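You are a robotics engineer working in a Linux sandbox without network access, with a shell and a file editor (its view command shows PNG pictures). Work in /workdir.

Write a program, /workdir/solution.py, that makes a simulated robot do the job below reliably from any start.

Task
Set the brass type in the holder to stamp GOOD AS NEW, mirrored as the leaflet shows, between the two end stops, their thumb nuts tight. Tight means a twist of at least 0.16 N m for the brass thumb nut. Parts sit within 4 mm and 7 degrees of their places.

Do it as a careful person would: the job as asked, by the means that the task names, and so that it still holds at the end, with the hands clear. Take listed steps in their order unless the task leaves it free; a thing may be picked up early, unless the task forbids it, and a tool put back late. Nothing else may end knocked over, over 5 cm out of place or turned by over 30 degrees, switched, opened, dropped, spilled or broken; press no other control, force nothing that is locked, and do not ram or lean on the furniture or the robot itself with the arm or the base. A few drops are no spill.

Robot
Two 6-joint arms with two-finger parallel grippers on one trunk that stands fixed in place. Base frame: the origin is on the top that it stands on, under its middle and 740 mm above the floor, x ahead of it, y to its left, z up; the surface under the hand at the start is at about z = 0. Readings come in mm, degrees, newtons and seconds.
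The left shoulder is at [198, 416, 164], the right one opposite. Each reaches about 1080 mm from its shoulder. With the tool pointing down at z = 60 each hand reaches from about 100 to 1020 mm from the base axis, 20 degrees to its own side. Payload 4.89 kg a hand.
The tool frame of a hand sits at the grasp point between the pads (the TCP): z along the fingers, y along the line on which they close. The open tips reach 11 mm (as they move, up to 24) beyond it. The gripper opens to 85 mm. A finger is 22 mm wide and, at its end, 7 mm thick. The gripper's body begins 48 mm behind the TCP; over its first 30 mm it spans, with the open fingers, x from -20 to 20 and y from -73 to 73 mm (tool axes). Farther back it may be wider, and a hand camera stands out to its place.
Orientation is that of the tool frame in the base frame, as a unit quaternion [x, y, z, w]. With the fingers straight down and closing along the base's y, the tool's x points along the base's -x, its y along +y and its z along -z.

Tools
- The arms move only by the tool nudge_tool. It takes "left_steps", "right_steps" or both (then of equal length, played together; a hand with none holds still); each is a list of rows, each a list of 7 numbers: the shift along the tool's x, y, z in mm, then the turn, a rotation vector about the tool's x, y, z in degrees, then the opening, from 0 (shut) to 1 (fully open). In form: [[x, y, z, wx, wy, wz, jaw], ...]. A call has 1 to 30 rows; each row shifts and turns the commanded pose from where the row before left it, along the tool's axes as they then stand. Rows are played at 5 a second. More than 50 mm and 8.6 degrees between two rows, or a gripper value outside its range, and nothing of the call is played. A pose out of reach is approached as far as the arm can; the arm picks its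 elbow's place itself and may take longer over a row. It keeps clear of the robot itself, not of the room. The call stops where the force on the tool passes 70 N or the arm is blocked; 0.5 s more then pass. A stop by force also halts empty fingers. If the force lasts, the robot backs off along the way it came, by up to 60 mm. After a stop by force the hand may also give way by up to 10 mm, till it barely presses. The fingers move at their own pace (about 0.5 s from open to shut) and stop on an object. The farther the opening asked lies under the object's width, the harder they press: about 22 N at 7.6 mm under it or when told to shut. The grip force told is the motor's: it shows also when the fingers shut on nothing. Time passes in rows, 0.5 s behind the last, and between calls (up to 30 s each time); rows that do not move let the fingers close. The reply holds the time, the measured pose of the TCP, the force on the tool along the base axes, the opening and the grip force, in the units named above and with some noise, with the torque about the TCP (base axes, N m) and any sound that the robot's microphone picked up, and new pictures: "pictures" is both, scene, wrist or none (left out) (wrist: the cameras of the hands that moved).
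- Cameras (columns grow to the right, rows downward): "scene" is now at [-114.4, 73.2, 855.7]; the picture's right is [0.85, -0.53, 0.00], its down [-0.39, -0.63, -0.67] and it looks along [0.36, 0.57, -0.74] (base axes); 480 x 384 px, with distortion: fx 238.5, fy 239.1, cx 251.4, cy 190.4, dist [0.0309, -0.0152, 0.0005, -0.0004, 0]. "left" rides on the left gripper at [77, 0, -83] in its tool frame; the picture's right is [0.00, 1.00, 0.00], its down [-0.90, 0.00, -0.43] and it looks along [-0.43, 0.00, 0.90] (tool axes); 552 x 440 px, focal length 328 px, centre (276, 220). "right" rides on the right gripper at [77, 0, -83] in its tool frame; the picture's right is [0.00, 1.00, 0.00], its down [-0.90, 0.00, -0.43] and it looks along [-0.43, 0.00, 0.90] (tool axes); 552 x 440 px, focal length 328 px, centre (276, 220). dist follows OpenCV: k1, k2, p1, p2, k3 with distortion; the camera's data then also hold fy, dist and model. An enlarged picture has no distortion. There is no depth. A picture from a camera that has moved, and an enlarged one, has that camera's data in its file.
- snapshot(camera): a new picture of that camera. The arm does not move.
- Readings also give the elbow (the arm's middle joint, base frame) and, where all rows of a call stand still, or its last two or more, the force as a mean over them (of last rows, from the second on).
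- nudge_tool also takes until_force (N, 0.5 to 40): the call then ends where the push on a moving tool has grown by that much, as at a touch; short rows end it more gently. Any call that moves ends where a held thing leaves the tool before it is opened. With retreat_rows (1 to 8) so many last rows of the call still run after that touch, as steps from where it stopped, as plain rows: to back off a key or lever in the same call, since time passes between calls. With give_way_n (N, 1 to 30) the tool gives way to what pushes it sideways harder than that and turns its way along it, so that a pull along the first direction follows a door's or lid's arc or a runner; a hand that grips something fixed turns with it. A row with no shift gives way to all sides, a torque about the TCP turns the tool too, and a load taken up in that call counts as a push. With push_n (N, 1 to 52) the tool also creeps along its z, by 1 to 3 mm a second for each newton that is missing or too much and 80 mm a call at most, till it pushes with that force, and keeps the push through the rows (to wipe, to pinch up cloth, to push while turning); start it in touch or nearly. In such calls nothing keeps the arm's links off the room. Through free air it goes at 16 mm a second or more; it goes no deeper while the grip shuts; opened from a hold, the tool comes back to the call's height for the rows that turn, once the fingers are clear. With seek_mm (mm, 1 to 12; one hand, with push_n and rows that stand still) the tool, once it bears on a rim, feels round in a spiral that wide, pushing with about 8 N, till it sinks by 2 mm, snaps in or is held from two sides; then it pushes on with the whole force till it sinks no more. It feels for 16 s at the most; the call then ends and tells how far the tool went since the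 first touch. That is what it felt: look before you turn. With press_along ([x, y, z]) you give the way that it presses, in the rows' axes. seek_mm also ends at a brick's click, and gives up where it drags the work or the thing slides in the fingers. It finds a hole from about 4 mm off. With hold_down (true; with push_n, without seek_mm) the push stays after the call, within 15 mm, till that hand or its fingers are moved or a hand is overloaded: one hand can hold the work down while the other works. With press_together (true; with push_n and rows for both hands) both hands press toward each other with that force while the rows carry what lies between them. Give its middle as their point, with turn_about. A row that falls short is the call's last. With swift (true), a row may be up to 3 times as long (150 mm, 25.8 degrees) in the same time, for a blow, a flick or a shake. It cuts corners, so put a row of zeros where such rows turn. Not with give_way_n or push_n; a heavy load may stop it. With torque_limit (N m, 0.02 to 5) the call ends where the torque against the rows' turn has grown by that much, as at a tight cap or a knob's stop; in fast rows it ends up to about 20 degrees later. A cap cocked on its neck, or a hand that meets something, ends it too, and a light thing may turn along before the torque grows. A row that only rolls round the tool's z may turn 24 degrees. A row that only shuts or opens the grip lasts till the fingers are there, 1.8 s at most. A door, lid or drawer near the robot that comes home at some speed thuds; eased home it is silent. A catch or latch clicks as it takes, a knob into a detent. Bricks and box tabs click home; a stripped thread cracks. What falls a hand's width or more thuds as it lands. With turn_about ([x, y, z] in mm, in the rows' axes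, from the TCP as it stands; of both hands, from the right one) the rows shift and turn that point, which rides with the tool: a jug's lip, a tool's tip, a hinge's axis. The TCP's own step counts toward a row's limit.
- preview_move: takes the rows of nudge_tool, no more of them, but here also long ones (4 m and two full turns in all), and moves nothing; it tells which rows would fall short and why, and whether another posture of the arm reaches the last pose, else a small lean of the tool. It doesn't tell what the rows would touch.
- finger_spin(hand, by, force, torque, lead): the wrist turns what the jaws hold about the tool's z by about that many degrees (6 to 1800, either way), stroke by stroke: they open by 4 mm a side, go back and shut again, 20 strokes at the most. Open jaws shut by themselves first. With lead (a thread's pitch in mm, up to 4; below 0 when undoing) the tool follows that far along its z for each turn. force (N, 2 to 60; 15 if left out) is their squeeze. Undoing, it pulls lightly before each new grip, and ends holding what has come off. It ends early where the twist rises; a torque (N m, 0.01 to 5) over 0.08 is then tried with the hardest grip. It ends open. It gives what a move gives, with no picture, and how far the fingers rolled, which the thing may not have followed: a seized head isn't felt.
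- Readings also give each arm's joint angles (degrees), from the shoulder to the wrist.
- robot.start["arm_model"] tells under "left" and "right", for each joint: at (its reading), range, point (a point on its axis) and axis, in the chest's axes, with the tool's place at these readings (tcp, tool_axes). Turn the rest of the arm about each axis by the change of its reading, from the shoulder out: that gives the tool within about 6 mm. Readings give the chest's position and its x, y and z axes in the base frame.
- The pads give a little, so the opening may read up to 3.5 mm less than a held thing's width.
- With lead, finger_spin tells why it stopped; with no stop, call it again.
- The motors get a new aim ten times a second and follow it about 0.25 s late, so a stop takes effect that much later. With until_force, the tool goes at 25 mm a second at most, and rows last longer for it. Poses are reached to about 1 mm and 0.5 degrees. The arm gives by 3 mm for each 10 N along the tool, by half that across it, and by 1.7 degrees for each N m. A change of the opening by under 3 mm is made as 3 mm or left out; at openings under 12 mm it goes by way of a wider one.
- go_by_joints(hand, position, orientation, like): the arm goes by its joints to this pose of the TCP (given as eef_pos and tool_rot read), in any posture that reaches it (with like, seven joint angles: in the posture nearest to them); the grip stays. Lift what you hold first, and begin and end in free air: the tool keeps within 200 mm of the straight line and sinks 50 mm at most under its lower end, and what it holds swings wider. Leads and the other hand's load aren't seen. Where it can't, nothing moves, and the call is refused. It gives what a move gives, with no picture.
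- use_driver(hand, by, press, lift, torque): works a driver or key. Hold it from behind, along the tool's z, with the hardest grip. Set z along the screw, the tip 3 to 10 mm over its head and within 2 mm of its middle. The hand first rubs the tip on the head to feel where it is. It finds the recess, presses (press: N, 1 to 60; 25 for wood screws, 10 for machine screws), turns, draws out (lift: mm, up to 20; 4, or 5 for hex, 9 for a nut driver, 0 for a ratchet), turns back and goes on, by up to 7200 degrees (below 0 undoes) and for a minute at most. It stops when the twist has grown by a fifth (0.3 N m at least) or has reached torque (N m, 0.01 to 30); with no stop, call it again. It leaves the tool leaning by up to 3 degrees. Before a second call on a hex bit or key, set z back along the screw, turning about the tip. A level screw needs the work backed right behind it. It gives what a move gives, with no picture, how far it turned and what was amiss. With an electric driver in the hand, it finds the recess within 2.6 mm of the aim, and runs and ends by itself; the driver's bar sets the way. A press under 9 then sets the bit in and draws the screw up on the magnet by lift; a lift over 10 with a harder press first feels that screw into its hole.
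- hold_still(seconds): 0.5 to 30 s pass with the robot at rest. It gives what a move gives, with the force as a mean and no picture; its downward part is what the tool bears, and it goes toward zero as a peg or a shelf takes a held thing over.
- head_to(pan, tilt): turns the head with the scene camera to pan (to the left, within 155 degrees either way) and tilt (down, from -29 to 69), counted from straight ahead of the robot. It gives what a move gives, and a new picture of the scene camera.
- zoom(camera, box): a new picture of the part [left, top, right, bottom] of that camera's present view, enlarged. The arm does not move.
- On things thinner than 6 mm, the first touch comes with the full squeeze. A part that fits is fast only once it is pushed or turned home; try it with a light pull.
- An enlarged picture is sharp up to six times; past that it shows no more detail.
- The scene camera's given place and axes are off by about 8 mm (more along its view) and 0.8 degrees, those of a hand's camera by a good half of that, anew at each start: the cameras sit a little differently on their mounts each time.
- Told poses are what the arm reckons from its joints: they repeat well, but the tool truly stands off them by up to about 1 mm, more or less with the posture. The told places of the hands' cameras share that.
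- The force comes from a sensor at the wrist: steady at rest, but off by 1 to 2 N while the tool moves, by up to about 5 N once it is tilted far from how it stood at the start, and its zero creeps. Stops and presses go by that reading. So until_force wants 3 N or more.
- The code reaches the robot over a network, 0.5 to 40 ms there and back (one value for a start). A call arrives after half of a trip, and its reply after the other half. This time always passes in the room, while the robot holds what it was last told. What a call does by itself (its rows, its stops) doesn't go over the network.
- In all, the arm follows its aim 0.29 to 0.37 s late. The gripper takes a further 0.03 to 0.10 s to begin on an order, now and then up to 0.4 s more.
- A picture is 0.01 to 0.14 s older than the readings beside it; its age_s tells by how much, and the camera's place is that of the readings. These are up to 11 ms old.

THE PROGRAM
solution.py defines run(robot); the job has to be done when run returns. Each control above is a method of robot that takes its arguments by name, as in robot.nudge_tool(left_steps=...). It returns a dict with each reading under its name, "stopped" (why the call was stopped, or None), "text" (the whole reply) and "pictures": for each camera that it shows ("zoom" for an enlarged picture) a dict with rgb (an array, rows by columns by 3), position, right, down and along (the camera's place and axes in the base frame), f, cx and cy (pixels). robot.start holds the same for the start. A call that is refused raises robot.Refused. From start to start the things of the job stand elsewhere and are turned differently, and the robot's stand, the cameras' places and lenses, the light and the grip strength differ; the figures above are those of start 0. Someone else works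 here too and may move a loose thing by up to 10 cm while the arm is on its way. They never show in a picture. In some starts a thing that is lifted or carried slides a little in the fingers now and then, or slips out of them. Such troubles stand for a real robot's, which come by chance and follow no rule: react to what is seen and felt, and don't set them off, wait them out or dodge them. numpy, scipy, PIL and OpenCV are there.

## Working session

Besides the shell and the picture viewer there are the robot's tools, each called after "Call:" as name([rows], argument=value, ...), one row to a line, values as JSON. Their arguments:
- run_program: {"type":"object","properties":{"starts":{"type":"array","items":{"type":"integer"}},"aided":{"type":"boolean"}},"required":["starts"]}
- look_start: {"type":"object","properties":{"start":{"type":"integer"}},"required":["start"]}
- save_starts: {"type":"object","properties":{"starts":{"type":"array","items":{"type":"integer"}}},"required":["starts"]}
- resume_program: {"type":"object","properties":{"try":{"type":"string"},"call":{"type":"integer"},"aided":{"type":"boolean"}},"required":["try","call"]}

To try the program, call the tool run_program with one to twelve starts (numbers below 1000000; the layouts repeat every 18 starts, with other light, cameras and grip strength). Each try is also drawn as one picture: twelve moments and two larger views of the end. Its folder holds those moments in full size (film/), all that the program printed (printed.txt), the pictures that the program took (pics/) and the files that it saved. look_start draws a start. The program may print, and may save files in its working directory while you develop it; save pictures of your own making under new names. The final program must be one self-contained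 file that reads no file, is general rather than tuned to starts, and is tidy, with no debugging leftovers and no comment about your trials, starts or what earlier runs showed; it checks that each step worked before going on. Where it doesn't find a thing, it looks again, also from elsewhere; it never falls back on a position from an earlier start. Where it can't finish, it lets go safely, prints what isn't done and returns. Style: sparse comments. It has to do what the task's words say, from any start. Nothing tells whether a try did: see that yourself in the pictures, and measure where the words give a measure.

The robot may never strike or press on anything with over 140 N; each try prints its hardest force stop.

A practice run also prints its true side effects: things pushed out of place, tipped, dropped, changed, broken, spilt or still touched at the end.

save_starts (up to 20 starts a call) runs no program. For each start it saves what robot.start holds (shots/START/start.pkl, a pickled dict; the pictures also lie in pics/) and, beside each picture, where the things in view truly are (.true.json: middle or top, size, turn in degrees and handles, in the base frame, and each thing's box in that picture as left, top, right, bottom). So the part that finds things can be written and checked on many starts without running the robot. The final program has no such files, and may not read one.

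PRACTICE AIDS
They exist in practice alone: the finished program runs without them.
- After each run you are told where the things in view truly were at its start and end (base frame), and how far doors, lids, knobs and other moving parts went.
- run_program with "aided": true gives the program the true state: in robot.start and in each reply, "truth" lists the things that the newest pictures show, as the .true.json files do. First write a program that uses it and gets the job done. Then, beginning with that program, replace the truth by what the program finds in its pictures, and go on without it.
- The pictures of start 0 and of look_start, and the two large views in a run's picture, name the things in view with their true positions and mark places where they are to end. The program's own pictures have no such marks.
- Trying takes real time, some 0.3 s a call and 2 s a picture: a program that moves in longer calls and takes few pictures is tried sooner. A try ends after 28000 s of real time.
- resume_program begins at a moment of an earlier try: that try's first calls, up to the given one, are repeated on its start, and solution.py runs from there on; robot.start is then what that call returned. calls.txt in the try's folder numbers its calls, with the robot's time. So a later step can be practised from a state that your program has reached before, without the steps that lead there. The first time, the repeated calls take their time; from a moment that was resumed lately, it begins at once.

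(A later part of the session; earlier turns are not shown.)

```bash
cd /workdir/dev; cat src/a_base.py src/b_view.py src/c_arm.py
```

```text
"""Sets mirrored brass type in the holder, between two end stops held by thumb nuts."""
import itertools
from functools import cached_property, lru_cache

import cv2
import numpy as np
from scipy import ndimage
from scipy.spatial.transform import Rotation

UP = np.array([0.0, 0.0, 1.0])


def vec(*values):
    return np.array(values, float)


def norm(v):
    return float(np.linalg.norm(v))


def wrap(angle, period=360):
    return (angle + period / 2) % period - period / 2


def turn(rotvec):
    return cv2.Rodrigues(np.radians(np.asarray(rotvec, float)))[0]


def rz(angle):
    return turn([0, 0, angle])


def heading(v):
    return float(np.degrees(np.arctan2(v[1], v[0])))


def angle_between(a, b):
    return float(np.degrees(np.arccos(np.clip(np.dot(a, b) / norm(a) / norm(b), -1, 1))))


class Pose:
    def __init__(self, p=(0, 0, 0), R=None):
        self.p = np.array(p, float)
        self.R = np.eye(3) if R is None else np.array(R, float)

    def __call__(self, points):
        return np.asarray(points, float) @ self.R.T + self.p

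    def __mul__(self, other):
        return Pose(self(other.p), self.R @ other.R)

    def inv(self):
        return Pose(-self.R.T @ self.p, self.R.T)

    def shifted(self, by):
        return Pose(self.p + by, self.R)

    def at_height(self, z):
        return Pose([self.p[0], self.p[1], z], self.R)

    @property
    def yaw(self):
        return heading(self.R[:, 1]) - 90


def tool_axes(yaw, tilt=0.0):
    """Fingers down, camera side towards yaw; a positive tilt lifts the camera side."""
    return rz(yaw) @ np.diag([1.0, -1.0, -1.0]) @ turn([0, tilt, 0])


def yaw_tilt(R):
    yaw = heading(R[:, 1]) + 90
    level = tool_axes(yaw).T @ R
    return yaw, float(np.degrees(np.arctan2(level[0, 2], level[2, 2])))


class Failed(Exception):
    """A step did not work."""


# ---------------------------------------------------------------- pictures

WIDTH, HEIGHT = 552, 440
MOUNT = Pose([77, 0, -83], turn([0, -25.47, 0]) @ rz(90))
MOUNT_SIGMA = vec(4, 4, 6, 0.4, 0.4, 0.4)


def small_move(x):
    return Pose(x[:3], turn(x[3:6]))


class View:
    """A picture of a hand camera, with the arm's correction for that camera's mount."""

    def __init__(self, picture, arm):
        self.arm, self.opening = arm, arm.width
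        self.raw = picture["rgb"]
        axes = np.column_stack([picture[k] for k in ("right", "down", "along")])
        self.tool = Pose(arm.pose.p, Rotation.from_matrix(axes @ MOUNT.R.T).as_matrix())
        self.told = self.tool * MOUNT
        self.f, self.blurs, self.held = picture["f"], {}, []
        self.centre = vec(picture["cx"], picture["cy"]) - 0.5

    def camera(self, error=None):
        return self.told * small_move(self.arm.mount_error if error is None else error)

    def project(self, points, error=None):
        q = self.camera(error).inv()(points)
        return self.centre + self.f * q[..., :2] / np.maximum(q[..., 2:], 1.0)

    def on_plane(self, uv, z):
        cam = self.camera()
        xy = (np.asarray(uv, float) - self.centre) / self.f
        rays = np.concatenate([xy, np.ones_like(xy[..., :1])], -1) @ cam.R.T
        return cam.p + rays * (z - cam.p[2]) / np.minimum(rays[..., 2:], -1e-3)

    def scale(self, point):
        return self.f / max(self.camera().inv()(point)[2], 1.0)

    def inside(self, points, error=None, margin=5):
        uv = self.project(points, error)
        return (uv >= margin).all(-1) & (uv < vec(WIDTH, HEIGHT) - margin).all(-1)

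    def shows(self, points):
        return self.inside(points) & (sample(self.gripper, self.project(points)) < 0.5)

    def blurred(self, channel, sigma):
        if (channel, sigma) not in self.blurs:
            self.blurs[channel, sigma] = cv2.GaussianBlur(getattr(self, channel), (0, 0), sigma)
        return self.blurs[channel, sigma]

    def rectify(self, image, pose, half, step):
        """The image laid on the x-y plane of pose; rows run along x, columns along y."""
        n = np.round(np.broadcast_to(half, 2) / step).astype(int)
        cam = self.camera().inv() * pose
        K = np.array([[self.f, 0, self.centre[0]], [0, self.f, self.centre[1]], [0, 0, 1]])
        H = K @ np.column_stack([cam.R[:, 1] * step, cam.R[:, 0] * step, cam([*(-n * step), 0])])
        return cv2.warpPerspective(image, H, (2 * n[1] + 1, 2 * n[0] + 1),
                                   flags=cv2.INTER_LINEAR | cv2.WARP_INVERSE_MAP)

    @property
    def rgb(self):
        return cv2.GaussianBlur(self.raw.astype(np.float32), (0, 0), 0.7) * self.arm.white

    @cached_property
    def light(self):
        return np.log(self.rgb.mean(2) + 12)

    @cached_property
    def green(self):
        return self.rgb[..., 1].copy()

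    @cached_property
    def red(self):
        r, g, b = cv2.split(self.rgb)
        return (r - np.maximum(g, b)) / (r + 25)

    @cached_property
    def yellow(self):
        r, g, b = cv2.split(self.rgb)
        return (np.minimum(r, 1.45 * g) - b) / (r + 15)

    @cached_property
    def glare(self):
        """1 where brass mirrors a lamp and so loses its colour."""
        r, g, _ = cv2.split(cv2.blur(self.raw, (3, 3)))
        washed_out = (r > 205) & (g > 0.9 * r) & (self.yellow > 0.12)
        return (washed_out | ((r > 240) & (self.yellow > 0.03))).astype(np.float32)

    @cached_property
    def gripper(self):
        mask = np.zeros((HEIGHT, WIDTH), np.uint8)
        for box in finger_boxes(self.opening) + self.held:
            cv2.fillConvexPoly(mask, outline(self.project(self.tool(box.corners(1.0)))), 1)
        return mask


def outline(uv):
    return cv2.convexHull(np.round(np.clip(uv, -9000, 9000)).astype(np.int32))


def sample(image, uv):
    uv = np.asarray(uv, float)
    flat = uv.reshape(-1, 2)
    values = ndimage.map_coordinates(image, [flat[:, 1], flat[:, 0]], np.float32, order=1, mode="nearest")
    return values.reshape(uv.shape[:-1])


def blobs(mask, least):
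    count, labels, stats, _ = cv2.connectedComponentsWithStats(mask.astype(np.uint8))
    for i in range(1, count):
        if stats[i, cv2.CC_STAT_AREA] >= least:
            x, y, w, h = stats[i, :4]
            yield np.argwhere(labels[y:y + h, x:x + w] == i)[:, ::-1] + vec(x, y)


class Box:
    def __init__(self, pose, size):
        self.pose, self.half = pose, np.array(size, float) / 2

    @classmethod
    def between(cls, low, high, frame=Pose()):
        low, high = np.array(low, float), np.array(high, float)
        return cls(frame * Pose((low + high) / 2), abs(high - low))

    def corners(self, grow=0.0):
        return self.pose(np.array(list(itertools.product((-1, 1), repeat=3))) * (self.half + grow))

    def distance(self, points):
        d = abs(self.pose.inv()(points)) - self.half
        return np.linalg.norm(np.maximum(d, 0), axis=-1) + np.minimum(d.max(-1), 0)

    def hides(self, points, eye):
        inv = self.pose.inv()
        start = inv(points)
        ray = inv(eye) - start
        ray = np.where(abs(ray) < 1e-9, 1e-9, ray)
        a, b = (-self.half - start) / ray, (self.half - start) / ray
        return np.maximum(np.minimum(a, b).max(-1), 0) < np.minimum(np.maximum(a, b).min(-1), 1)

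    def skin(self, step):
        grid = [np.linspace(-h, h, int(2 * h / step) + 2) for h in self.half]
        points = np.stack(np.meshgrid(*grid), -1).reshape(-1, 3)
        return self.pose(points[(abs(points) >= self.half - 1e-6).any(1)])


def tip_reach(opening):
    """How far the finger tips stand beyond the TCP."""
    return float(np.sqrt(57.15 ** 2 - (opening / 2 - 5) ** 2) - 32.6)


@lru_cache(64)
def finger_boxes(opening):
    y, z = opening / 2, tip_reach(opening)
    boxes = []
    for s in (-1, 1):
        boxes += [Box.between([-11, s * y, z - 38], [11, s * (y + 7), z]),
                  Box.between([-8, s * (y + 7), z - 38], [8, s * (y + 13), z - 8]),
                  Box.between([-18, s * y, z - 66], [18, s * (y + 30), z - 40])]
    return boxes


@lru_cache(64)
def gripper_boxes(opening):
    side = max(45, opening / 2 + 31)
    return finger_boxes(opening) + [Box.between([-20, -side, -78], [20, side, -48]),
                                    Box.between([-42, -45, -190], [42, 45, -78]),
                                    Box.between([40, -22, -125], [100, 22, -72])]


class Edges:
    """Points on a model's edges. Seen from outside, the channel is higher on the left where sign is 1."""

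    def __init__(self):
        self.points, self.tangents = np.zeros((0, 3)), np.zeros((0, 3))
        self.signs, self.channels = np.zeros(0), np.zeros(0, "U8")

    def add(self, points, tangents, channel, sign):
        self.points = np.vstack([self.points, points])
        self.tangents = np.vstack([self.tangents, np.broadcast_to(tangents, points.shape)])
        self.signs = np.append(self.signs, [sign] * len(points))
        self.channels = np.append(self.channels, [channel] * len(points))
        return self

    def line(self, a, b, count, channel="light", sign=0, trim=1.0):
        a, b = np.array(a, float), np.array(b, float)
        along = (b - a) / norm(b - a)
        return self.add(np.linspace(a + trim * along, b - trim * along, count), along, channel, sign)

    def circle(self, centre, radius, count, channel="light", sign=0):
        a = np.arange(count) * 2 * np.pi / count
        ring = np.column_stack([np.cos(a), np.sin(a), 0 * a])
        return self.add(np.array(centre) + radius * ring, np.cross(UP, ring), channel, sign)

    def where(self, keep):
        out = Edges()
        for name, value in vars(self).items():
            setattr(out, name, value[keep])
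        return out


def find_edges(view, edges, pose, error, reach):
    """The image edge nearest to each model point: which were found, where, and their normals."""
    points = pose(edges.points)
    uv = view.project(points, error)
    along = view.project(pose(edges.points + 0.1 * edges.tangents), error) - uv
    along /= np.linalg.norm(along, axis=1, keepdims=True) + 1e-9
    normal = np.column_stack([along[:, 1], -along[:, 0]])
    scale = view.scale(points.mean(0))
    span = int(max(reach * scale, 2) * 2) + 3
    s = np.arange(-span, span + 1) / 2
    across = uv[:, None, None] + s[:, None, None] * normal[:, None, None]
    across = across + vec(-2, 0, 2)[:, None] * along[:, None, None]
    profile = sample(view.light, across).mean(2)
    linear = np.exp(profile)
    for channel in set(edges.channels) - {"light"}:
        rows = edges.channels == channel
        profile[rows] = sample(getattr(view, channel), across[rows]).mean(2)
        linear[rows] *= profile[rows]
    slope, steep = profile[:, 4:] - profile[:, :-4], linear[:, 4:] - linear[:, :-4]
    rows, last = np.arange(len(uv)), slope.shape[1] - 1
    best = (np.where(edges.signs[:, None] == 0, abs(slope), slope * edges.signs[:, None])
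            * (1 - 0.5 * (s[2:-2] / s[-1]) ** 2)).argmax(1)
    signs = np.where(edges.signs == 0, np.sign(slope[rows, best]), edges.signs)
    found = (slope[rows, best] * signs > 0.04) & (best > 0) & (best < last) & view.inside(points, error)
    for _ in range(5):
        best = np.clip(best, 1, last - 1)
        a, b, c = (steep[rows, best + k] * signs for k in (-1, 0, 1))
        offset = s[best + 2] + 0.25 * np.clip((a - c) / np.minimum(a - 2 * b + c, -1e-6), -2, 2)
        best = best + np.argmax([b, a, c], 0).choose([0, -1, 1])
    return found, uv + offset[:, None] * normal, normal, scale


def fit_edges(sights, x0, sigma, reaches):
    """Fits x so that the edges lie on those in the pictures. A sight is (view, edges, place), where
    place(x) gives the model's pose and the mount's error. Returns x and the share of edges that match."""
    x0, sigma = np.array(x0, float), np.array(sigma, float)
    x = x0.copy()
    sights = [s for s in sights if len(s[1].points)]
    if not sights:
        return x, 0.0
    for reach in reaches:
        hits = [find_edges(view, edges, *place(x), reach) for view, edges, place in sights]

        def misses(x):
            out = []
            for (view, edges, place), (found, uv, normal, scale) in zip(sights, hits):
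                pose, error = place(x)
                miss = (view.project(pose(edges.points[found]), error) - uv[found]) * normal[found]
                out.append(miss.sum(1) / scale)
            return np.concatenate(out)

        r = misses(x)
        J = np.column_stack([(misses(x + 0.01 * e) - r) / 0.01 for e in np.eye(len(x))])
        step = np.zeros(len(x))
        for width in (reach, reach / 2, reach / 3, reach / 4, reach / 4):
            w = 1 / (1 + ((r + J @ step) / width) ** 2) ** 2 / 0.3 ** 2
            step = -np.linalg.solve((J.T * w) @ J + np.diag(sigma ** -2), (J.T * w) @ r + (x - x0) * sigma ** -2)
        x += step
    near = max(0.35, 1.0 / hits[0][3])
    return x, float((abs(misses(x)) < near).sum() / sum(len(s[1].points) for s in sights))


# ---------------------------------------------------------------- arms

CARRY_Z, HIGH_Z = 92, 370
FOCAL = 327.5


class Arm:
    def __init__(self, robot, side):
        self.robot, self.side = robot, side
        self.outward = 1 if side == "left" else -1
        model = robot.start["arm_model"][side]
        chest = Pose(robot.start["chest position"], np.array(robot.start["chest axes"]).T)
        used = [i for i, (low, high) in enumerate(model["range"]) if high > low]
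        self.used = used
        self.q_model = np.array(model["at"])[used]
        self.limits = np.array(model["range"])[used]
        self.axes = np.array(model["axis"])[used] @ chest.R.T
        self.pivots = chest(model["point"])[used]
        self.base = self.pivots[0, :2]
        self.read(robot.start)
        self.tool_model = self.pose
        self.jaw = min(self.width / 85, 1.0)
        self.mount_error = np.zeros(6)
        self.white = np.ones(3, np.float32)
        self.calibrated = self.parked = False

    def read(self, reply):
        side = self.side
        self.pose = Pose(reply[side + "_eef_pos"], Rotation.from_quat(reply[side + "_tool_rot"]).as_matrix())
        self.width, self.time = float(reply[side + "_grip_width"]), reply["t"]
        self.q = np.array(reply[side + "_joint angles"], float)[self.used]
        return reply

    @property
    def flipped(self):
        return bool(self.q[4] < 0)

    def forward(self, q):
        pose, axes, pivots = Pose(), [], []
        for axis, pivot, angle in zip(self.axes, self.pivots, q - self.q_model):
            axes.append(pose.R @ axis)
            pivots.append(pose(pivot))
            R = turn(axis * angle)
            pose = pose * Pose(pivot - R @ pivot, R)
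        return pose * self.tool_model, np.array(axes), np.array(pivots)

    def bearing(self, p):
        """The direction of the arm's plane when the upright tool is over p."""
        d = p[:2] - self.base
        return heading(d) + self.outward * np.degrees(np.arcsin(min(134 / norm(d), 0.95)))

    def joints(self, goal, flipped=False):
        """The joint angles for goal, or None when it is out of the arm's range."""
        q = vec(-self.outward * self.bearing(goal.p), 10, 110, -60 if flipped else 120, -90 if flipped else 90, 0)
        q[5] = wrap(self.outward * (yaw_tilt(goal.R)[0] - 180) + q[0] + 180 * flipped)
        for _ in range(25):
            pose, axes, pivots = self.forward(q)
            miss = np.r_[goal.p - pose.p, 200 * cv2.Rodrigues(goal.R @ pose.R.T)[0].ravel()]
            if norm(miss) < 0.5:
                q[5] = wrap(q[5])
                inside = (q > self.limits[:, 0] + 3).all() and (q < self.limits[:, 1] - 3).all()
                return q if inside and q[2] > 14 and (q[4] < 0) == flipped else None
            J = np.vstack([np.cross(axes, pose.p - pivots).T, 200 * axes.T])
            step = np.degrees(np.linalg.solve(J.T @ J + 25 * np.eye(6), J.T @ miss))
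            q = q + step * min(1, 25 / abs(step).max())
        return None

    def rows(self, poses):
        last, rows = self.pose, []
        for pose in poses:
            step = last.inv() * pose
            rows.append([*step.p.tolist(), *np.degrees(cv2.Rodrigues(step.R)[0].ravel()).tolist(), float(self.jaw)])
            last = pose
        return rows

    def play(self, poses, settle=2, **options):
        """Moves through the poses, one to a row. Returns why it stopped, or None."""
        poses = list(poses) + [poses[-1]] * settle
        while poses:
            rows = self.rows(divided(self.pose, poses[0], 49, 8.5)[:-1] + poses)
            poses = poses[30 - (len(rows) - len(poses)):]
            stopped = self.read(self.robot.nudge_tool(**{self.side + "_steps": rows[:30]}, **options))["stopped"]
            if stopped:
                return stopped
        return None

    def move(self, goal, step=40, settle=2, **options):
        return self.play(divided(self.pose, goal, step, 8), settle, **options)

    def set_opening(self, opening):
        self.jaw = float(np.clip(opening / 85, 0, 1))
        self.play([self.pose], settle=3)

    def rest(self):
        self.read(self.robot.hold_still(seconds=0.5))

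    def line(self, a, b, via):
        """Points from a to b, by way of the given ones or else round the bases and the mast."""
        s = np.linspace(0, 1, 60)
        if len(via):
            corners = np.vstack([a, via, b])[:, :2]
            length = np.r_[0, np.cumsum(np.linalg.norm(np.diff(corners, axis=0), axis=1) + 1e-6)]
            x, y = (np.interp(s, length / length[-1], c) for c in corners.T)
            return np.column_stack([x, y, a[2] + s * (b[2] - a[2])])
        for bulge in range(0, 200, 20):
            line = a + np.outer(s, b - a) + np.outer(np.sin(np.pi * s), [bulge, 0, 0])
            if all(np.linalg.norm(line[:, :2] - c, axis=1).min() > min(r, norm(a[:2] - c), norm(b[:2] - c)) - 1
                   for c, r in ((self.base, 260), (vec(0, 0), 210), (self.base * [1, -1], 220))):
                break
        return line

    def route(self, start, goal, roll, via):
        """Poses from start to goal, turning the way round that the wrist's roll asks for."""
        a, b = start.p, goal.p
        (yaw0, tilt0), (yaw1, tilt1) = yaw_tilt(start.R), yaw_tilt(goal.R)
        twist = wrap(yaw1 - self.bearing(b) - yaw0 + self.bearing(a))
        twist += 360 * round((self.outward * roll - twist) / 360)
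        poses = [Pose(p, tool_axes(yaw0 - self.bearing(a) + self.bearing(p) + twist * k, tilt0 + (tilt1 - tilt0) * k))
                 for p, k in zip(self.line(a, b, via), np.linspace(0, 1, 60))]
        return thinned(poses)

    def path(self, goal, level=CARRY_Z, via=(), start=None):
        """Up to the level, across and down to goal. None when goal is out of range."""
        q0 = self.q if start is None else self.joints(start, self.flipped)
        q1 = self.joints(goal, self.flipped)
        if q0 is None or q1 is None:
            return None
        start = start or self.pose
        a, b = start.at_height(max(start.p[2], level)), goal.at_height(max(goal.p[2], level))
        poses = divided(start, a, 40, 8) if a.p[2] > start.p[2] + 1 else []
        poses += self.route(a, b, q1[5] - q0[5], via)
        return poses + (divided(b, goal, 40, 8) if b.p[2] > goal.p[2] + 1 else [])

    def allows(self, poses):
        """Asks the robot whether it can go through these poses, with the fingers as they stand."""
        keep = np.unique(np.linspace(0, len(poses) - 1, 30).round().astype(int))
        rows = self.rows([poses[i] for i in keep])
        try:
            return "fall short" not in self.robot.preview_move(**{self.side + "_steps": rows})["text"]
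        except self.robot.Refused:
            return False

    def find_path(self, goal, then=(), level=CARRY_Z, via=()):
        wide = [(self.pose.p + goal.p) / 2 + [80, 0, 0]]
        ways = [via, (), wide] if len(via) else [(), wide]
        for height, way in itertools.product(sorted({level, CARRY_Z}, reverse=True), ways):
            poses = self.path(goal, height, way)
            if poses is None or self.allows(poses + list(then)):
                return poses
        return None

    def travel(self, goal, level=CARRY_Z, via=()):
        poses = self.find_path(goal, level=level, via=via)
        if poses is None and norm(self.from_base()) < 250:
            self.rise(CARRY_Z)
            self.move(self.pose.shifted(self.from_base() * (260 / norm(self.from_base()) - 1)))
            poses = self.find_path(goal, level=level, via=via)
        if poses is None:
            raise Failed(f"the {self.side} arm finds no way to {goal.p.round()}")
        self.follow(poses)

    def follow(self, poses):
        stopped = self.play(poses)
        if not stopped and 1.5 < norm(self.pose.p - poses[-1].p) < 25:
            stopped = self.move(poses[-1])
        if stopped or norm(self.pose.p - poses[-1].p) > 4:
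            raise Failed(f"the {self.side} arm fell short of {poses[-1].p.round()}: {stopped}")

    def from_base(self):
        """The level way from the nearer arm's base to the tool."""
        return min((vec(*(self.pose.p[:2] - self.base * [1, s]), 0) for s in (1, -1)), key=norm)

    def rise(self, z):
        """Straight up or, where the robot refuses that close to itself, at a slant."""
        for slant in (0, 6, 20, 40):
            if self.pose.p[2] < z - 2:
                self.move(self.pose.at_height(z).shifted(self.from_base() * slant / norm(self.from_base())))

    def swing(self):
        """An arc round the left base, from the bench to behind the robot."""
        return [Pose([*(self.base + (rz(a) @ [450, 0, 0])[:2]), 400], tool_axes(a + 160)) for a in range(45, 151, 5)]

    def park(self):
        self.set_wrist(False)
        if self.side == "left":
            self.travel(self.swing()[0], HIGH_Z)
            self.follow(self.swing()[1:])
        else:
            self.travel(Pose([420, -330, 400], tool_axes(180)), HIGH_Z)
        self.parked = True

    def unpark(self):
        if self.parked and self.side == "left":
            self.follow(self.swing()[-2::-1])
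        self.parked = False

    def set_wrist(self, flipped):
        """The flipped wrist lets the left hand work close to its own base."""
        if flipped == self.flipped:
            return
        point = vec(*self.base, 0) + [270, 180, 130]
        there = Pose(point, tool_axes(self.bearing(point) + 270))
        self.travel(there)
        like = np.insert(self.joints(there, flipped), 2, 0)
        self.read(self.robot.go_by_joints(hand=self.side, position=there.p.tolist(), like=like.tolist(),
                                          orientation=Rotation.from_matrix(there.R).as_quat().tolist()))
        if flipped != self.flipped:
            raise Failed("the wrist did not turn over")

    def snap(self):
        return View(self.robot.snapshot(camera=self.side)["pictures"][self.side], self)

    def zoom(self, uv, times):
        half = vec(WIDTH, HEIGHT) / times / 2
        centre = np.clip(uv, half, vec(WIDTH, HEIGHT) - half)
        box = [int(round(v)) for v in (*(centre - half), *(centre + half))]
        return View(self.robot.zoom(camera=self.side, box=box)["pictures"]["zoom"], self)

    def zoom_on(self, point, span):
        """An enlarged picture about span millimetres high, round the point."""
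        q = (self.pose * MOUNT * small_move(self.mount_error)).inv()(point)
        uv = vec(WIDTH, HEIGHT) / 2 + FOCAL * q[:2] / max(q[2], 1)
        return self.zoom(uv, float(np.clip(HEIGHT * q[2] / FOCAL / span, 1.02, 5)))


def divided(start, goal, step, turn_step):
    rotvec = np.degrees(cv2.Rodrigues(start.R.T @ goal.R)[0].ravel())
    n = int(max(1, np.ceil(norm(goal.p - start.p) / step), np.ceil(norm(rotvec) / turn_step)))
    return [Pose(start.p + (goal.p - start.p) * k / n, start.R @ turn(rotvec * k / n)) for k in range(1, n + 1)]


def thinned(poses):
    """As few of the poses as the limits of a row allow."""
    kept = [poses[0]]
    for pose, following in zip(poses[1:], poses[2:]):
        step = kept[-1].inv() * following
        if norm(step.p) > 47 or np.degrees(norm(cv2.Rodrigues(step.R)[0])) > 8.3:
            kept += divided(kept[-1], pose, 47, 8.3)
    return kept[1:] + divided(kept[-1], poses[-1], 47, 8.3)


def looking_at(point, yaw, distance, tilt=0.0, slant=15.0):
    """The tool's pose that has the point at that distance from the camera, slant degrees off the tool's z."""
    ray = vec(-np.sin(np.radians(slant)), 0, np.cos(np.radians(slant)))
    R = tool_axes(yaw, tilt)
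    return Pose(point - R @ (MOUNT.p + distance * ray), R)
```

```bash
cd /workdir/dev; cat src/d_holder.py src/e_calib.py src/f_parts.py
```

```text
# ---------------------------------------------------------------- the holder
# Its frame stands on the bench: x across the channel, away from the red strip; y along it, to the left.

PLATE_Z, FLOOR_Z, LOW_RAIL_Z, HIGH_RAIL_Z, STUD_Z, STRIP_Z = 8.0, 22.0, 26.0, 32.0, 43.0, 8.45
STUD_Y, LINE_END, HOLDER_END = 133.3, 95.3, 151.4


def strip_edges():
    corners = [[-33.1, -100, STRIP_Z], [-23, -100, STRIP_Z], [-23, 100, STRIP_Z], [-33.1, 100, STRIP_Z]]
    edges = Edges()
    for i, count in enumerate((8, 30, 8, 30)):
        edges.line(corners[i], corners[(i + 1) % 4], count, "red", 1)
    return edges


def holder_edges():
    edges = strip_edges()
    for s in (-1, 1):
        edges.circle([0, s * STUD_Y, STUD_Z], 2.05, 20, sign=-1)
        for x in (12.45, 20.1):
            edges.line([s * x, -LINE_END, HIGH_RAIL_Z], [s * x, LINE_END, HIGH_RAIL_Z], 30)
        for t in (-1, 1):
            edges.circle([s * 28, t * 135, 10.8], 3, 12, sign=1)
            for x in (12.45, 20.1):
                edges.line([s * x, t * (LINE_END + 4), LOW_RAIL_Z], [s * x, t * HOLDER_END, LOW_RAIL_Z], 10)
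            for y, z in ((LINE_END, HIGH_RAIL_Z), (HOLDER_END, LOW_RAIL_Z)):
                edges.line([s * 12.45, t * y, z], [s * 20.1, t * y, z], 4)
    return edges


def holder_boxes(holder):
    boxes = [Box.between([-36, -HOLDER_END, 0], [36, HOLDER_END, PLATE_Z], holder),
             Box.between([-20, -HOLDER_END, 0], [20, HOLDER_END, FLOOR_Z], holder)]
    for s in (-1, 1):
        boxes += [Box.between([s * 12.5, -HOLDER_END, 0], [s * 20, HOLDER_END, LOW_RAIL_Z - 0.1], holder),
                  Box.between([s * 12.5, -LINE_END, 0], [s * 20, LINE_END, HIGH_RAIL_Z - 0.1], holder),
                  Box.between([-3, s * STUD_Y - 3, 0], [3, s * STUD_Y + 3, STUD_Z - 0.1], holder)]
    return boxes


@lru_cache(None)
def holder_skin():
    return np.vstack([box.skin(3) for box in holder_boxes(Pose())])


def unhidden(view, points, boxes):
    eye, seen = view.camera().p, view.shows(points)
    nearer = points + 0.4 * (eye - points) / np.linalg.norm(eye - points, axis=1, keepdims=True)
    for box in boxes:
        seen &= ~box.hides(nearer, eye)
    return seen


def in_sight(view, edges, pose, boxes=()):
    return edges.where(unhidden(view, pose(edges.points), boxes))


def adjusted(pose, x):
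    """The pose shifted by x[:3] along its own axes and turned by x[3] about its z."""
    return pose * Pose(x[:3], rz(x[3]))


def spot_holder(view):
    """The holder's pose from its red strip, or None."""
    found = []
    for uv in itertools.chain(*(blobs(view.red > level, 120) for level in (0.2, 0.32))):
        points = view.on_plane(uv, STRIP_Z)[:, :2]
        centre = points.mean(0)
        along = np.linalg.svd(points - centre, full_matrices=False)[2][0]
        length, width = (points - centre) @ along, (points - centre) @ vec(along[1], -along[0])
        if not (180 < np.ptp(length) < 235 and 5 < np.ptp(width) < 30):
            continue
        centre += along * (length.max() + length.min()) / 2
        for side, shift in itertools.product((0, 180), (24, 28, 32)):
            pose = Pose([*centre, 0], rz(heading(along) - 90 + side)) * Pose([shift, 0, 0])
            for edges, reaches in ((strip_edges(), (8, 5, 3)), (holder_edges(), (1.5, 1.2))):
                sight = (view, in_sight(view, edges, pose, holder_boxes(pose)), lambda x: (adjusted(pose, x), None))
                x, share = fit_edges([sight], np.zeros(4), [9, 9, 6, 3], reaches)
                pose = adjusted(pose, x)
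            if len(sight[1].points) > 150:
                found.append((share, pose))
    share, pose = max(found, key=lambda f: f[0], default=(0, None))
    return pose if share > 0.45 else None


# ---------------------------------------------------------------- camera calibration


def pad_edges(opening):
    y, tip = opening / 2 + 0.07, tip_reach(opening) + (0.55 if opening > 60 else 0)
    top = tip - 37.4
    edges = Edges()
    for s in (-1, 1):
        edges.line([11, s * (y + 6.6), top], [11, s * (y + 6.6), tip - 3], 14)
        edges.line([11, s * (y + 1.55), top], [11, s * (y + 1.55), tip - 3], 14, sign=-s)
        edges.line([11, s * (y + 1.55), top], [11, s * (y + 6.6), top], 6, sign=s, trim=0.7)
        edges.line([-11, s * y, top], [-11, s * y, tip - 4], 14, sign=s)
        edges.line([-7, s * y, tip], [7, s * y, tip], 8, sign=s)
        edges.line([10, s * (y + 0.5), tip - 2], [10, s * (y + 6.6), tip - 2], 6, sign=s)
        edges.line([-11, s * y, top], [-11, s * (y + 2), top], 3, sign=-s, trim=0.5)
    return edges


def edge_score(view, edges, pose, shifts, blur):
    """How well the edges lie on those in the picture, for each shift of the pose."""
    points = pose(edges.points)
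    along = view.project(pose(edges.points + 0.1 * edges.tangents)) - view.project(points)
    along /= np.linalg.norm(along, axis=1, keepdims=True) + 1e-9
    width = max(blur * view.scale(points.mean(0)), 1.0)
    across = width * np.column_stack([along[:, 1], -along[:, 0]])
    uv = view.project(points + shifts[:, None])
    score = np.zeros(len(shifts))
    for channel in set(edges.channels):
        rows = edges.channels == channel
        image = view.blurred(channel, round(width / 2, 1))
        slope = sample(image, uv[:, rows] + across[rows]) - sample(image, uv[:, rows] - across[rows])
        score += np.tanh(np.where(edges.signs[rows] == 0, abs(slope), slope * edges.signs[rows]) / 0.25).sum(1)
    return score / max(len(points), 1)


def grid(*axes):
    return np.stack(np.meshgrid(*axes, indexing="ij"), -1).reshape(-1, len(axes))


def balance_white(view):
    """Gains that make the bench's top a mid grey."""
    pixels = cv2.blur(view.raw.astype(np.float32), (5, 5))[:280:4, ::4].reshape(-1, 3) + 1
    pixels = pixels[pixels.min(1) > np.percentile(pixels.min(1), 50)]
    view.arm.white = (170 / np.median(pixels, 0)).astype(np.float32)


def calibrate(arm):
    """Finds how the camera sits on its mount from the edges of the finger pads, against several backgrounds."""
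    start, best = arm.pose, (0.0, None)
    arm.set_opening(85)
    balance_white(arm.snap())
    for yaw in (0, 60, -60, 120, -120):
        pose = Pose(start.p, rz(yaw) @ start.R)
        if arm.find_path(pose):
            arm.jaw = 1.0
            arm.travel(pose)
            views = [arm.zoom([u, 345], 2.2) for u in (120, WIDTH - 120)]
            arm.set_opening(30)
            error, share = fit_mount(views + [arm.zoom([WIDTH / 2, 330], 1.8)])
            best = max(best, (share, error), key=lambda fit: fit[0])
            if share > 0.93:
                break
    if best[0] < 0.55:
        raise Failed(f"the {arm.side} camera does not show the fingers clearly")
    arm.mount_error, arm.calibrated = best[1], True


def fit_mount(views):
    near = views[-1]
    shifts = grid(np.arange(-14, 14.1, 1.4), np.arange(-14, 14.1, 1.4), np.arange(-24, 24.1, 3))
    score = edge_score(near, pad_edges(near.opening), near.tool, -shifts @ near.told.R.T, 1.2)
    first = np.r_[shifts[score.argmax()], 0, 0, 0]
    sights = [(v, pad_edges(v.opening).where(v.inside(v.tool(pad_edges(v.opening).points), first)),
               lambda x, v=v: (v.tool, x)) for v in views]
    x, _ = fit_edges(sights[-1:], first, MOUNT_SIGMA, (1.5, 1.2, 1))
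    return fit_edges(sights, np.r_[x[:3], 0, 0, 0], MOUNT_SIGMA, (1.5, 1.2, 1, 0.7, 0.5, 0.4))


# ---------------------------------------------------------------- parts
# A part's frame sits at its middle and is parallel to the holder's once the part is set.

LETTERS = dict(G=19, O=20, D=18, A=17, S=14, N=16, E=15, W=24, I=12, L=13, M=22)
SIZES = {kind: vec(21, width, 23) for kind, width in LETTERS.items()}
SIZES.update(space=vec(21, 12, 19), stop=vec(21, 50, 11), nut=vec(23.3, 23.3, 11))
RELIEF, HOLE_Y, BOARD_Z = 2.0, -13.0, 8.0
LEVEL = np.cos(np.radians(6))

# Outlines of the mirrored glyphs, in tenths of a millimetre.
GLYPHS = {
    "G": "-64,-55 -52,-66 -37,-74 -8,-80 28,-76 56,-62 70,-46 81,-16 82,22 72,60 36,61 36,51 56,49 66,31 70,7 "
         "68,-8 62,-22 52,-31 38,-38 24,-42 -8,-43 -36,-39 -58,-27 -68,-13 -71,12 -65,31 -21,31 -16,12 -8,12 -8,80 "
         "-16,80 -20,66 -72,65 -81,28 -82,-8 -78,-32",
    "O": "-62,-62 -51,-72 -33,-81 -13,-85 16,-85 35,-81 50,-74 65,-62 79,-35 82,-21 82,16 78,35 64,62 53,71 29,82 "
         "7,85 -16,84 -37,79 -57,67 -67,56 -78,33 -82,-1 -78,-34 -72,-48 / -71,-3 -68,17 -58,31 -40,40 -16,44 "
         "22,44 48,38 63,27 71,6 70,-12 66,-23 59,-31 45,-40 20,-45 -18,-45 -45,-39 -55,-34 -64,-25",
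    "D": "-82,-74 -73,-75 -69,-56 39,-55 70,-56 75,-75 82,-75 82,13 77,36 66,53 44,68 11,75 -27,73 -40,69 -59,59 "
         "-73,42 -81,21 / -69,7 -61,24 -41,35 -2,39 27,37 48,30 62,18 69,3 70,-20 -67,-21",
    "A": "-82,-69 -74,-70 -70,-60 82,-14 82,14 -69,60 -74,70 -82,70 -82,14 -74,12 -70,27 -28,16 -28,-31 -29,-36 "
         "-68,-47 -71,-46 -74,-32 -82,-31 / -15,-28 -14,11 57,-10 -14,-31",
    "S": "-76,-54 -31,-54 -32,-45 -55,-41 -60,-38 -67,-25 -71,-12 -71,5 -66,18 -59,26 -46,30 -34,28 -25,21 -4,-29 "
         "8,-44 27,-53 41,-54 59,-51 73,-39 81,-20 83,11 78,44 39,43 40,35 63,28 70,11 71,-4 67,-18 60,-26 45,-29 "
         "37,-25 31,-18 12,28 -4,47 -18,54 -35,55 -53,52 -62,47 -74,35 -82,15 -83,-16",
    "N": "-82,-65 -74,-64 -70,-49 -22,-48 68,-49 72,-50 74,-64 82,-65 82,-22 -21,38 70,38 74,22 82,22 82,65 74,64 "
         "72,52 68,49 -82,49 -82,40 49,-37 -70,-38 -74,-22 -82,-22",
    "E": "-82,-60 -74,-59 -70,-43 67,-42 72,-44 74,-59 82,-60 82,52 41,51 42,44 68,39 70,-10 68,-12 8,-11 8,22 "
         "26,26 26,34 -24,34 -24,26 -5,22 -6,-12 -68,-12 -68,44 -66,47 -38,52 -36,60 -82,59",
    "W": "-82,-46 70,-92 74,-104 82,-105 82,-42 74,-42 72,-57 68,-58 -24,-28 68,6 68,19 -24,52 69,77 72,76 74,61 "
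         "82,59 82,105 74,105 72,94 -82,51 -82,39 16,3 -80,-32",
    "I": "-83,-34 -74,-34 -70,-16 62,-16 70,-16 74,-34 82,-35 83,34 74,34 70,16 -33,16 -70,16 -74,34 -82,35",
    "L": "-83,-49 -75,-50 -71,-37 -67,-36 66,-36 71,-37 73,-48 83,-49 83,6 74,5 69,-11 -68,-11 -70,-10 -70,20 "
         "-68,36 -34,43 -33,50 -82,47",
    "M": "-82,-95 -73,-94 -69,-77 70,-77 74,-95 83,-94 82,-40 -25,-1 82,39 83,95 74,95 70,77 -69,77 -73,94 -82,94 "
         "-82,27 -73,27 -69,45 55,44 -82,-8 -81,-14 54,-64 -67,-65 -71,-64 -74,-47 -81,-46",
}


def strokes(kind):
    return [np.array([pair.split(",") for pair in loop.split()], float) / 10 for loop in GLYPHS[kind].split("/")]


@lru_cache(None)
def glyph_image(kind, step):
    """The glyph's share of each cell, and which cells lie on the face."""
    n, fine = int(17 / step), 8
    size = (2 * n + 1) * fine
    ink, face = np.zeros((2, size, size), np.uint8)

    def cells(xy):
        return np.round(np.array(xy)[:, ::-1] * fine / step + (size - 1) / 2).astype(np.int32)

    cv2.fillPoly(ink, [cells(loop) for loop in strokes(kind)], 255)
    cv2.fillPoly(face, [cells(vec([-1, -1], [1, -1], [1, 1], [-1, 1]) * (SIZES[kind][:2] / 2 - 0.5))], 255)
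    ink, face = (cv2.resize(a, (2 * n + 1,) * 2, interpolation=cv2.INTER_AREA) / np.float32(255) for a in (ink, face))
    return cv2.GaussianBlur(ink, (0, 0), 0.6), face


@lru_cache(None)
def block_edges(kind, sides, face_up):
    """The edges seen from the given side (-1, 0 or 1) along each of the part's axes."""
    high = SIZES[kind] / 2
    low, top = -high, high[2]
    high = high - UP * RELIEF * (kind in LETTERS)
    edges = Edges()
    for i, j in itertools.permutations(range(3), 2):
        k = 3 - i - j
        for s in (-1, 1) if sides[i] else ():
            inner, inked = sides[j] == s, kind in LETTERS and sides[2] == 1
            if inner and i < j:
                continue
            a, b = low.copy(), high.copy()
            a[i] = b[i] = (high if sides[i] > 0 else low)[i]
            a[j] = b[j] = (high if s > 0 else low)[j]
            left = int(np.cross(np.eye(3)[i] * sides[i], np.eye(3)[k])[j] * -s)
            count = int((b[k] - a[k]) / 2.2)
            if (inked and i == 2) or (kind == "stop" and not inner):
                edges.line(a, b, count, "light", -left, 1.5)
            else:
                edges.line(a, b, count // 2 + 1, "light", 0, 2)
                if not inner:
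                    edges.line(a, b, count, "yellow", left, 1.5)
    if kind == "stop" and sides[2]:
        edges.circle([0, HOLE_Y, top * sides[2]], 3.6, 28)
    if kind in LETTERS and sides[2] == 1 and face_up:
        for loop in strokes(kind):
            for a, b in zip(loop, np.roll(loop, -1, 0)):
                if norm(b - a) > 1.5:
                    edges.line([*a, top], [*b, top], int(norm(b - a) / 2) + 1, "light", 1, 0.7)
    return edges


def nut_edges(eye):
    radius, top = SIZES["nut"][0] / 2, SIZES["nut"][2] / 2 * np.sign(eye[2])
    sign = int(np.sign(top))
    near = Edges().circle([0, 0, top], radius, 48, "yellow", sign)
    far = Edges().circle([0, 0, -top], radius, 48, "yellow", sign)
    edges = Edges().circle([0, 0, top], radius, 24).circle([0, 0, top], 3.0, 16)
    for ring, way in ((near, -1), (far, 1)):
        ring = ring.where(way * (ring.points[:, :2] @ eye[:2] - radius ** 2) > 0)
        edges.add(ring.points, ring.tangents, "yellow", sign)
    return edges


@lru_cache(None)
def facets(kind):
    """Points on the part's body, with their outward normals scaled by the area that each stands for."""
    size = SIZES[kind] - UP * RELIEF * (kind in LETTERS)
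    if kind == "nut":
        ring = Edges().circle([0, 0, 0], 1, 16).points
        sides = [(ring * size / 2 + UP * z, ring * np.pi * size[0] * size[2] / 32) for z in (-2.7, 2.7)]
        ends = [(ring * r + UP * s * size[2] / 2, 0 * ring + UP * s * np.pi * size[0] ** 2 / 128)
                for r in (6, 10) for s in (-1, 1)]
        return tuple(np.vstack(column) for column in zip(*sides, *ends))
    cells = grid([0.5], *[np.linspace(-0.4, 0.4, 5)] * 2)
    points = np.vstack([np.roll(cells * [s, 1, 1], i, 1) for i in range(3) for s in (-1, 1)])
    normals = np.where(abs(points) == 0.5, 2 * points, 0) * size.prod() / size / len(cells)
    return points * size - UP * RELIEF / 2 * (kind in LETTERS), normals


class Part:
    def __init__(self, kind, pose, score=0.0):
        self.kind, self.pose, self.score = kind, pose, score
        self.size = SIZES[kind]
        self.eyes, self.rivals = [], []
        self.fallen = False

    def moved(self, pose):
        return Part(self.kind, pose, self.score)

    def seen_from(self, eye):
        if all(norm(eye - other) > 80 for other in self.eyes):
            self.eyes = self.eyes + [eye]

    @property
    def clear(self):
        return self.score > (0.5 if self.kind in LETTERS else 0.6)

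    @property
    def sure(self):
        return self.clear and len(self.eyes) > 1

    @property
    def box(self):
        return Box(self.pose, self.size)

    @property
    def height(self):
        return float(np.ptp(self.hull() @ self.pose.R[2]) if self.kind == "nut" else abs(self.pose.R[2]) @ self.size)

    @property
    def ground(self):
        """The height of what it rests on."""
        z = self.pose.p[2] - self.height / 2
        return min((0.0, BOARD_Z, FLOOR_Z, HIGH_RAIL_Z, z), key=lambda level: abs(level - z) + 3 * (level == z))

    def twins(self):
        """The poses that serve just as well. A nut takes the thread only one way up."""
        turns = {"space": [[0, 0, 180], [0, 180, 0], [180, 0, 0]], "O": [[0, 0, 180]], "stop": [[0, 180, 0]]}
        if self.kind == "nut":
            first = heading(self.pose.R[2]) if abs(self.pose.R[2, 2]) < LEVEL else 0
            return [self.pose * Pose(R=rz(first + a)) for a in range(0, 360, 30)]
        return [self.pose] + [self.pose * Pose(R=turn(t)) for t in turns.get(self.kind, [])]

    def reversed(self):
        """The part with its ends changed round, or the nut with its faces."""
        return self.moved(self.pose * Pose(R=turn([180, 0, 0]) if self.kind == "nut" else rz(180)))

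    @property
    def face_up(self):
        return self.kind in LETTERS and bool(self.pose.R[2, 2] > 0.9)

    @property
    def upright(self):
        return any(pose.R[2, 2] > LEVEL for pose in self.twins())

    @property
    def turns_to_go(self):
        """The quarter turns that it lacks to stand upright."""
        return round(1 - max(pose.R[2, 2] for pose in self.twins()))

    def settled(self):
        """The part, standing flat on the bench on the face that is lowest."""
        up = max(np.vstack([self.pose.R.T, -self.pose.R.T]), key=lambda axis: axis[2])
        axis = np.cross(up, UP)
        part = self.moved(Pose(self.pose.p, turn(axis * angle_between(up, UP) / (norm(axis) + 1e-9)) @ self.pose.R))
        return part.moved(part.pose.at_height(part.height / 2))

    def hull(self):
        """Its corners, in its own frame."""
        if self.kind == "nut":
            radius, _, top = self.size / 2
            return Edges().circle([0, 0, -top], radius, 16).circle([0, 0, top], radius, 16).points
        return np.minimum(Box(Pose(), self.size).corners(), self.size / 2 - UP * RELIEF * (self.kind in LETTERS))

    def edges(self, view, boxes=()):
        eye = self.pose.inv()(view.camera().p)
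        if self.kind == "nut":
            edges = nut_edges(eye)
        else:
            sides = np.sign(eye) * (abs(eye) > self.size / 2 + 0.03 * norm(eye))
            edges = block_edges(self.kind, tuple(int(s) for s in sides), self.face_up)
        return in_sight(view, edges, self.pose, boxes)

    def glyph_match(self, view):
        ink, face = glyph_image(self.kind, 0.5)
        seen = view.rectify(view.light, self.pose * Pose(UP * (self.size[2] / 2 - 0.6)), 17, 0.5)[face > 0.9]
        return float(np.clip(np.corrcoef(seen + 1e-4 * ink[face > 0.9], ink[face > 0.9])[0, 1] / 0.92, 0, 1.1) ** 2)

    def likeness(self, view, boxes=()):
        """From 0 to 1: whether its faces have the right colours in the picture."""
        points, normals = facets(self.kind)
        eye = self.pose.inv()(view.camera().p)
        facing = normals @ eye > 0.3 * norm(eye) * np.linalg.norm(normals, axis=1)
        seen = facing & unhidden(view, self.pose(points), boxes)
        if seen.sum() < 10:
            return 0.0
        if self.face_up:
            return self.glyph_match(view)
        uv = view.project(self.pose(points[seen]))
        yellow, light = sample(view.yellow, uv), sample(view.light, uv)
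        if self.kind == "stop":
            return float(((yellow < 0.25) & (light < 4.9)).mean())
        brass = np.clip((yellow - 0.35) / 0.2 + 3 * sample(view.glare, uv), 0, 1)
        if self.kind not in LETTERS:
            return float(brass.mean() ** 0.5)
        faces, values = np.sign(normals[seen]) @ [1, 2, 3], []
        for face in set(faces):
            ink = ((yellow < 0.38) & (light < 4.5))[faces == face]
            if len(ink) > 9 and face == 3:
                values.append(min(ink.mean() / 0.35, 1) * (0.85 + 0.25 * self.glyph_match(view)))
            elif len(ink) > 9:
                grazing = 1.6 - 3.2 * abs(eye[int(abs(face)) - 1]) / norm(eye)
                values.append(max(min(1.4 - 2.5 * ink.mean(), brass[faces == face].mean() ** 0.25), grazing))
        return float(max(min(values, default=0), 0))

    def fitted(self, view, sigma=(4, 4, 1, 0, 0, 8), reaches=(2, 1.5, 1, 0.7, 0.5), frame=None, boxes=()):
        """The part, shifted and turned along the frame's axes to lie on its edges in the picture."""
        about = Pose(self.pose.p, frame)
        local = about.inv() * self.pose
        sight = (view, self.edges(view, boxes), lambda x: (about * small_move(x) * local, None))
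        x, share = fit_edges([sight], np.zeros(6), np.maximum(sigma, 1e-3), reaches)
        part = self.moved(about * small_move(x) * local)
        part.score = share * part.likeness(view, boxes) * min(len(sight[1].points) / 50, 1)
        return part


def apart(a, b):
    return norm(a.pose.p[:2] - b.pose.p[:2])


def attitudes(kind):
    """The ways in which a part other than a letter can lie."""
    return [turn(t) for t in ([0, 0, 0], [0, 90, 0], [90, 0, 0])[:dict(space=3, stop=2, nut=1)[kind]]]


def grounds_under(view, uv, holder):
    """The heights on which a thing in that place of the picture may rest: bench, wooden board or holder."""
    grounds = []
    for z, inner, outer in ((PLATE_Z, 22, 40), (FLOOR_Z, 0, 14), (HIGH_RAIL_Z, 0, 22)):
        x, y, _ = abs(holder.inv()(view.on_plane(uv, z + 15)))
        grounds += [z] * bool(inner <= x < outer and y < HOLDER_END + 5)
    if grounds and grounds != [PLATE_Z]:
        return grounds
    ring = Edges().circle(view.on_plane(uv, 14), 23, 48).points
    ring = view.project(ring[view.shows(ring)])
    yellow = sample(view.yellow, ring)[sample(view.light, ring) > 4.3]
    wood, grey = ((yellow > 0.25) & (yellow < 0.6)).sum(), (yellow < 0.25).sum()
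    return [0.0] * bool(3 * grey >= wood) + (grounds or [BOARD_Z] * bool(3 * wood >= grey))


@lru_cache(None)
def glyph_bank():
    names, inks, faces = [], [], []
    for kind, yaw in itertools.product(LETTERS, range(0, 360, 6)):
        ink, face = (cv2.warpAffine(a, cv2.getRotationMatrix2D((17, 17), yaw, 1), (35, 35)).ravel()
                     for a in glyph_image(kind, 1.0))
        ink = ink - face @ ink / face.sum()
        names.append((kind, yaw))
        inks.append(face * ink / np.sqrt(face @ ink ** 2))
        faces.append(face)
    return names, np.array(inks), np.array(faces)


def glyph_spots(view):
    """Places in the picture with thin bright yellowish strokes on a dark ground."""
    scale = view.scale(view.on_plane([WIDTH / 2, HEIGHT / 2], 27))
    shrink = min(2.0 / scale, 1.0)
    light, yellow = (cv2.resize(a, None, fx=shrink, fy=shrink, interpolation=cv2.INTER_AREA)
                     for a in (view.light, view.yellow))
    k = scale * shrink
    ground = cv2.morphologyEx(light, cv2.MORPH_OPEN, np.ones((int(3.2 * k) * 2 + 1,) * 2))
    bright = (light - ground > 0.45) & (ground < 4.7) & (yellow > 0.2)
    ink = cv2.GaussianBlur(bright.astype(np.float32), (0, 0), 6 * k)
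    peaks = (ink > 0.1) & (ink == cv2.dilate(ink, np.ones((int(6 * k) * 2 + 1,) * 2)))
    spots = np.argwhere(peaks)[:, ::-1] / shrink
    return spots[sample(view.gripper, spots) < 0.5]


def read_letter(view, uv, ground):
    """The upright letter at that place of the picture, or None."""
    top = view.on_plane(uv, ground + 23)
    patch = view.rectify(view.blurred("green", round(0.3 * view.scale(top), 1) + 0.1), Pose(top), 23, 1.0)
    windows = np.lib.stride_tricks.sliding_window_view(patch - patch.mean(), (35, 35)).reshape(-1, 35 * 35).T
    names, inks, faces = glyph_bank()
    spread = faces @ windows ** 2 - (faces @ windows) ** 2 / faces.sum(1, keepdims=True)
    match = inks @ windows / np.sqrt(np.maximum(spread, 0) + 1e3)
    tried = []
    for i in np.argsort(-match.max(1))[:40]:
        kind, yaw = names[i]
        fresh = all(p.kind != kind or abs(wrap(p.pose.yaw - yaw)) > 30 for p in tried)
        if fresh and match[i].max() > max(0.6, match.max() - 0.12) and len(tried) < 4:
            shift = np.array(divmod(match[i].argmax(), 13)) - 6
            tried.append(Part(kind, Pose(top + [*shift, -11.5], rz(yaw))).fitted(view, reaches=(1.2, 1, 0.7, 0.5)))
    return max(tried, key=lambda p: p.likeness(view) + 0.3 * p.score, default=None)


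def match_outline(view, uv, ground, kinds):
    """Parts of these kinds, lying so that their outline is like that of the patch of pixels."""
    eye = view.camera().p
    ways = Edges().circle([0, 0, 0], 1, 24).points[:, :2]
    extent = (view.on_plane(outline(uv)[:, 0], ground)[:, :2] @ ways.T).max(0)
    spins = np.array([rz(yaw) for yaw in range(0, 360, 6)])
    guesses = []
    for kind in kinds:
        for R, top_only in itertools.product(attitudes(kind), (False, True) if kind == "space" else (False,)):
            part = Part(kind, Pose(R=R))
            centre = view.on_plane(uv.mean(0), ground + part.height / 2)
            corners = part.pose(part.hull())
            rays = centre + corners[(corners[:, 2] > 0) | (not top_only)] @ spins.transpose(0, 2, 1) - eye
            miss = extent - ((eye + rays * (ground - eye[2]) / rays[..., 2:])[..., :2] @ ways.T).max(1)
            shifts = miss @ ways / 12
            miss -= shifts @ ways.T
            cost = miss.std(1) + 0.5 * abs(miss.mean(1))
            lowest = np.flatnonzero((cost <= np.roll(cost, 1)) & (cost < np.roll(cost, -1)))
            lowest = lowest[np.argsort(cost[lowest])][:1 if kind == "nut" else 2]
            guesses += [(cost[i], part.moved(Pose(centre + [*shifts[i], 0], spins[i] @ R))) for i in lowest]
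    least = min(cost for cost, _ in guesses)
    return [part for cost, part in guesses if cost < min(least + 0.6, 2.5)]


def patches(view):
    """Patches of pixels that may be brass parts or end stops, with the kinds they may be."""
    area = view.scale(view.on_plane([WIDTH / 2, HEIGHT / 2], 10)) ** 2
    free = view.gripper == 0
    masks = [(view.yellow + view.glare > level, ["space", "nut"]) for level in (0.3, 0.56)]
    masks += [((view.light < level) & (view.yellow < 0.3), ["stop"]) for level in (4.2, 4.55, 4.85)]
    for mask, kinds in masks:
        for uv in blobs(cv2.morphologyEx((mask & free).astype(np.uint8), cv2.MORPH_OPEN, np.ones((3, 3))), 100 * area):
            if len(uv) < 2500 * area:
                yield uv, kinds


def find_parts(view, holder, expected=()):
    """The loose parts that the picture shows, but for letters that have fallen over."""
    found = [read_letter(view, uv, z) for uv in glyph_spots(view) for z in grounds_under(view, uv, holder)]
    found = [p for p in found if p and p.score > 0.4]
    shapes = [outline(view.project(p.box.corners(2))) for p in found]
    for uv, kinds in patches(view):
        if all(cv2.pointPolygonTest(shape, uv.mean(0), False) < 0 for shape in shapes):
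            for z in grounds_under(view, uv.mean(0), holder):
                found += [p.fitted(view) for p in match_outline(view, uv, z, kinds)]
    found += [p.fitted(view) for p in expected if view.inside(p.pose.p)]
    found += [p.reversed().fitted(view) for p in found if p.kind == "stop" and p.score > 0.3]
    parts, skin = [], holder(holder_skin())
    for part in sorted(found, key=lambda p: -p.score):
        if part.score > 0.4 and all(apart(part, p) > 11 for p in parts) and part.box.distance(skin).min() > -2.5:
            parts.append(part)
    return parts
```

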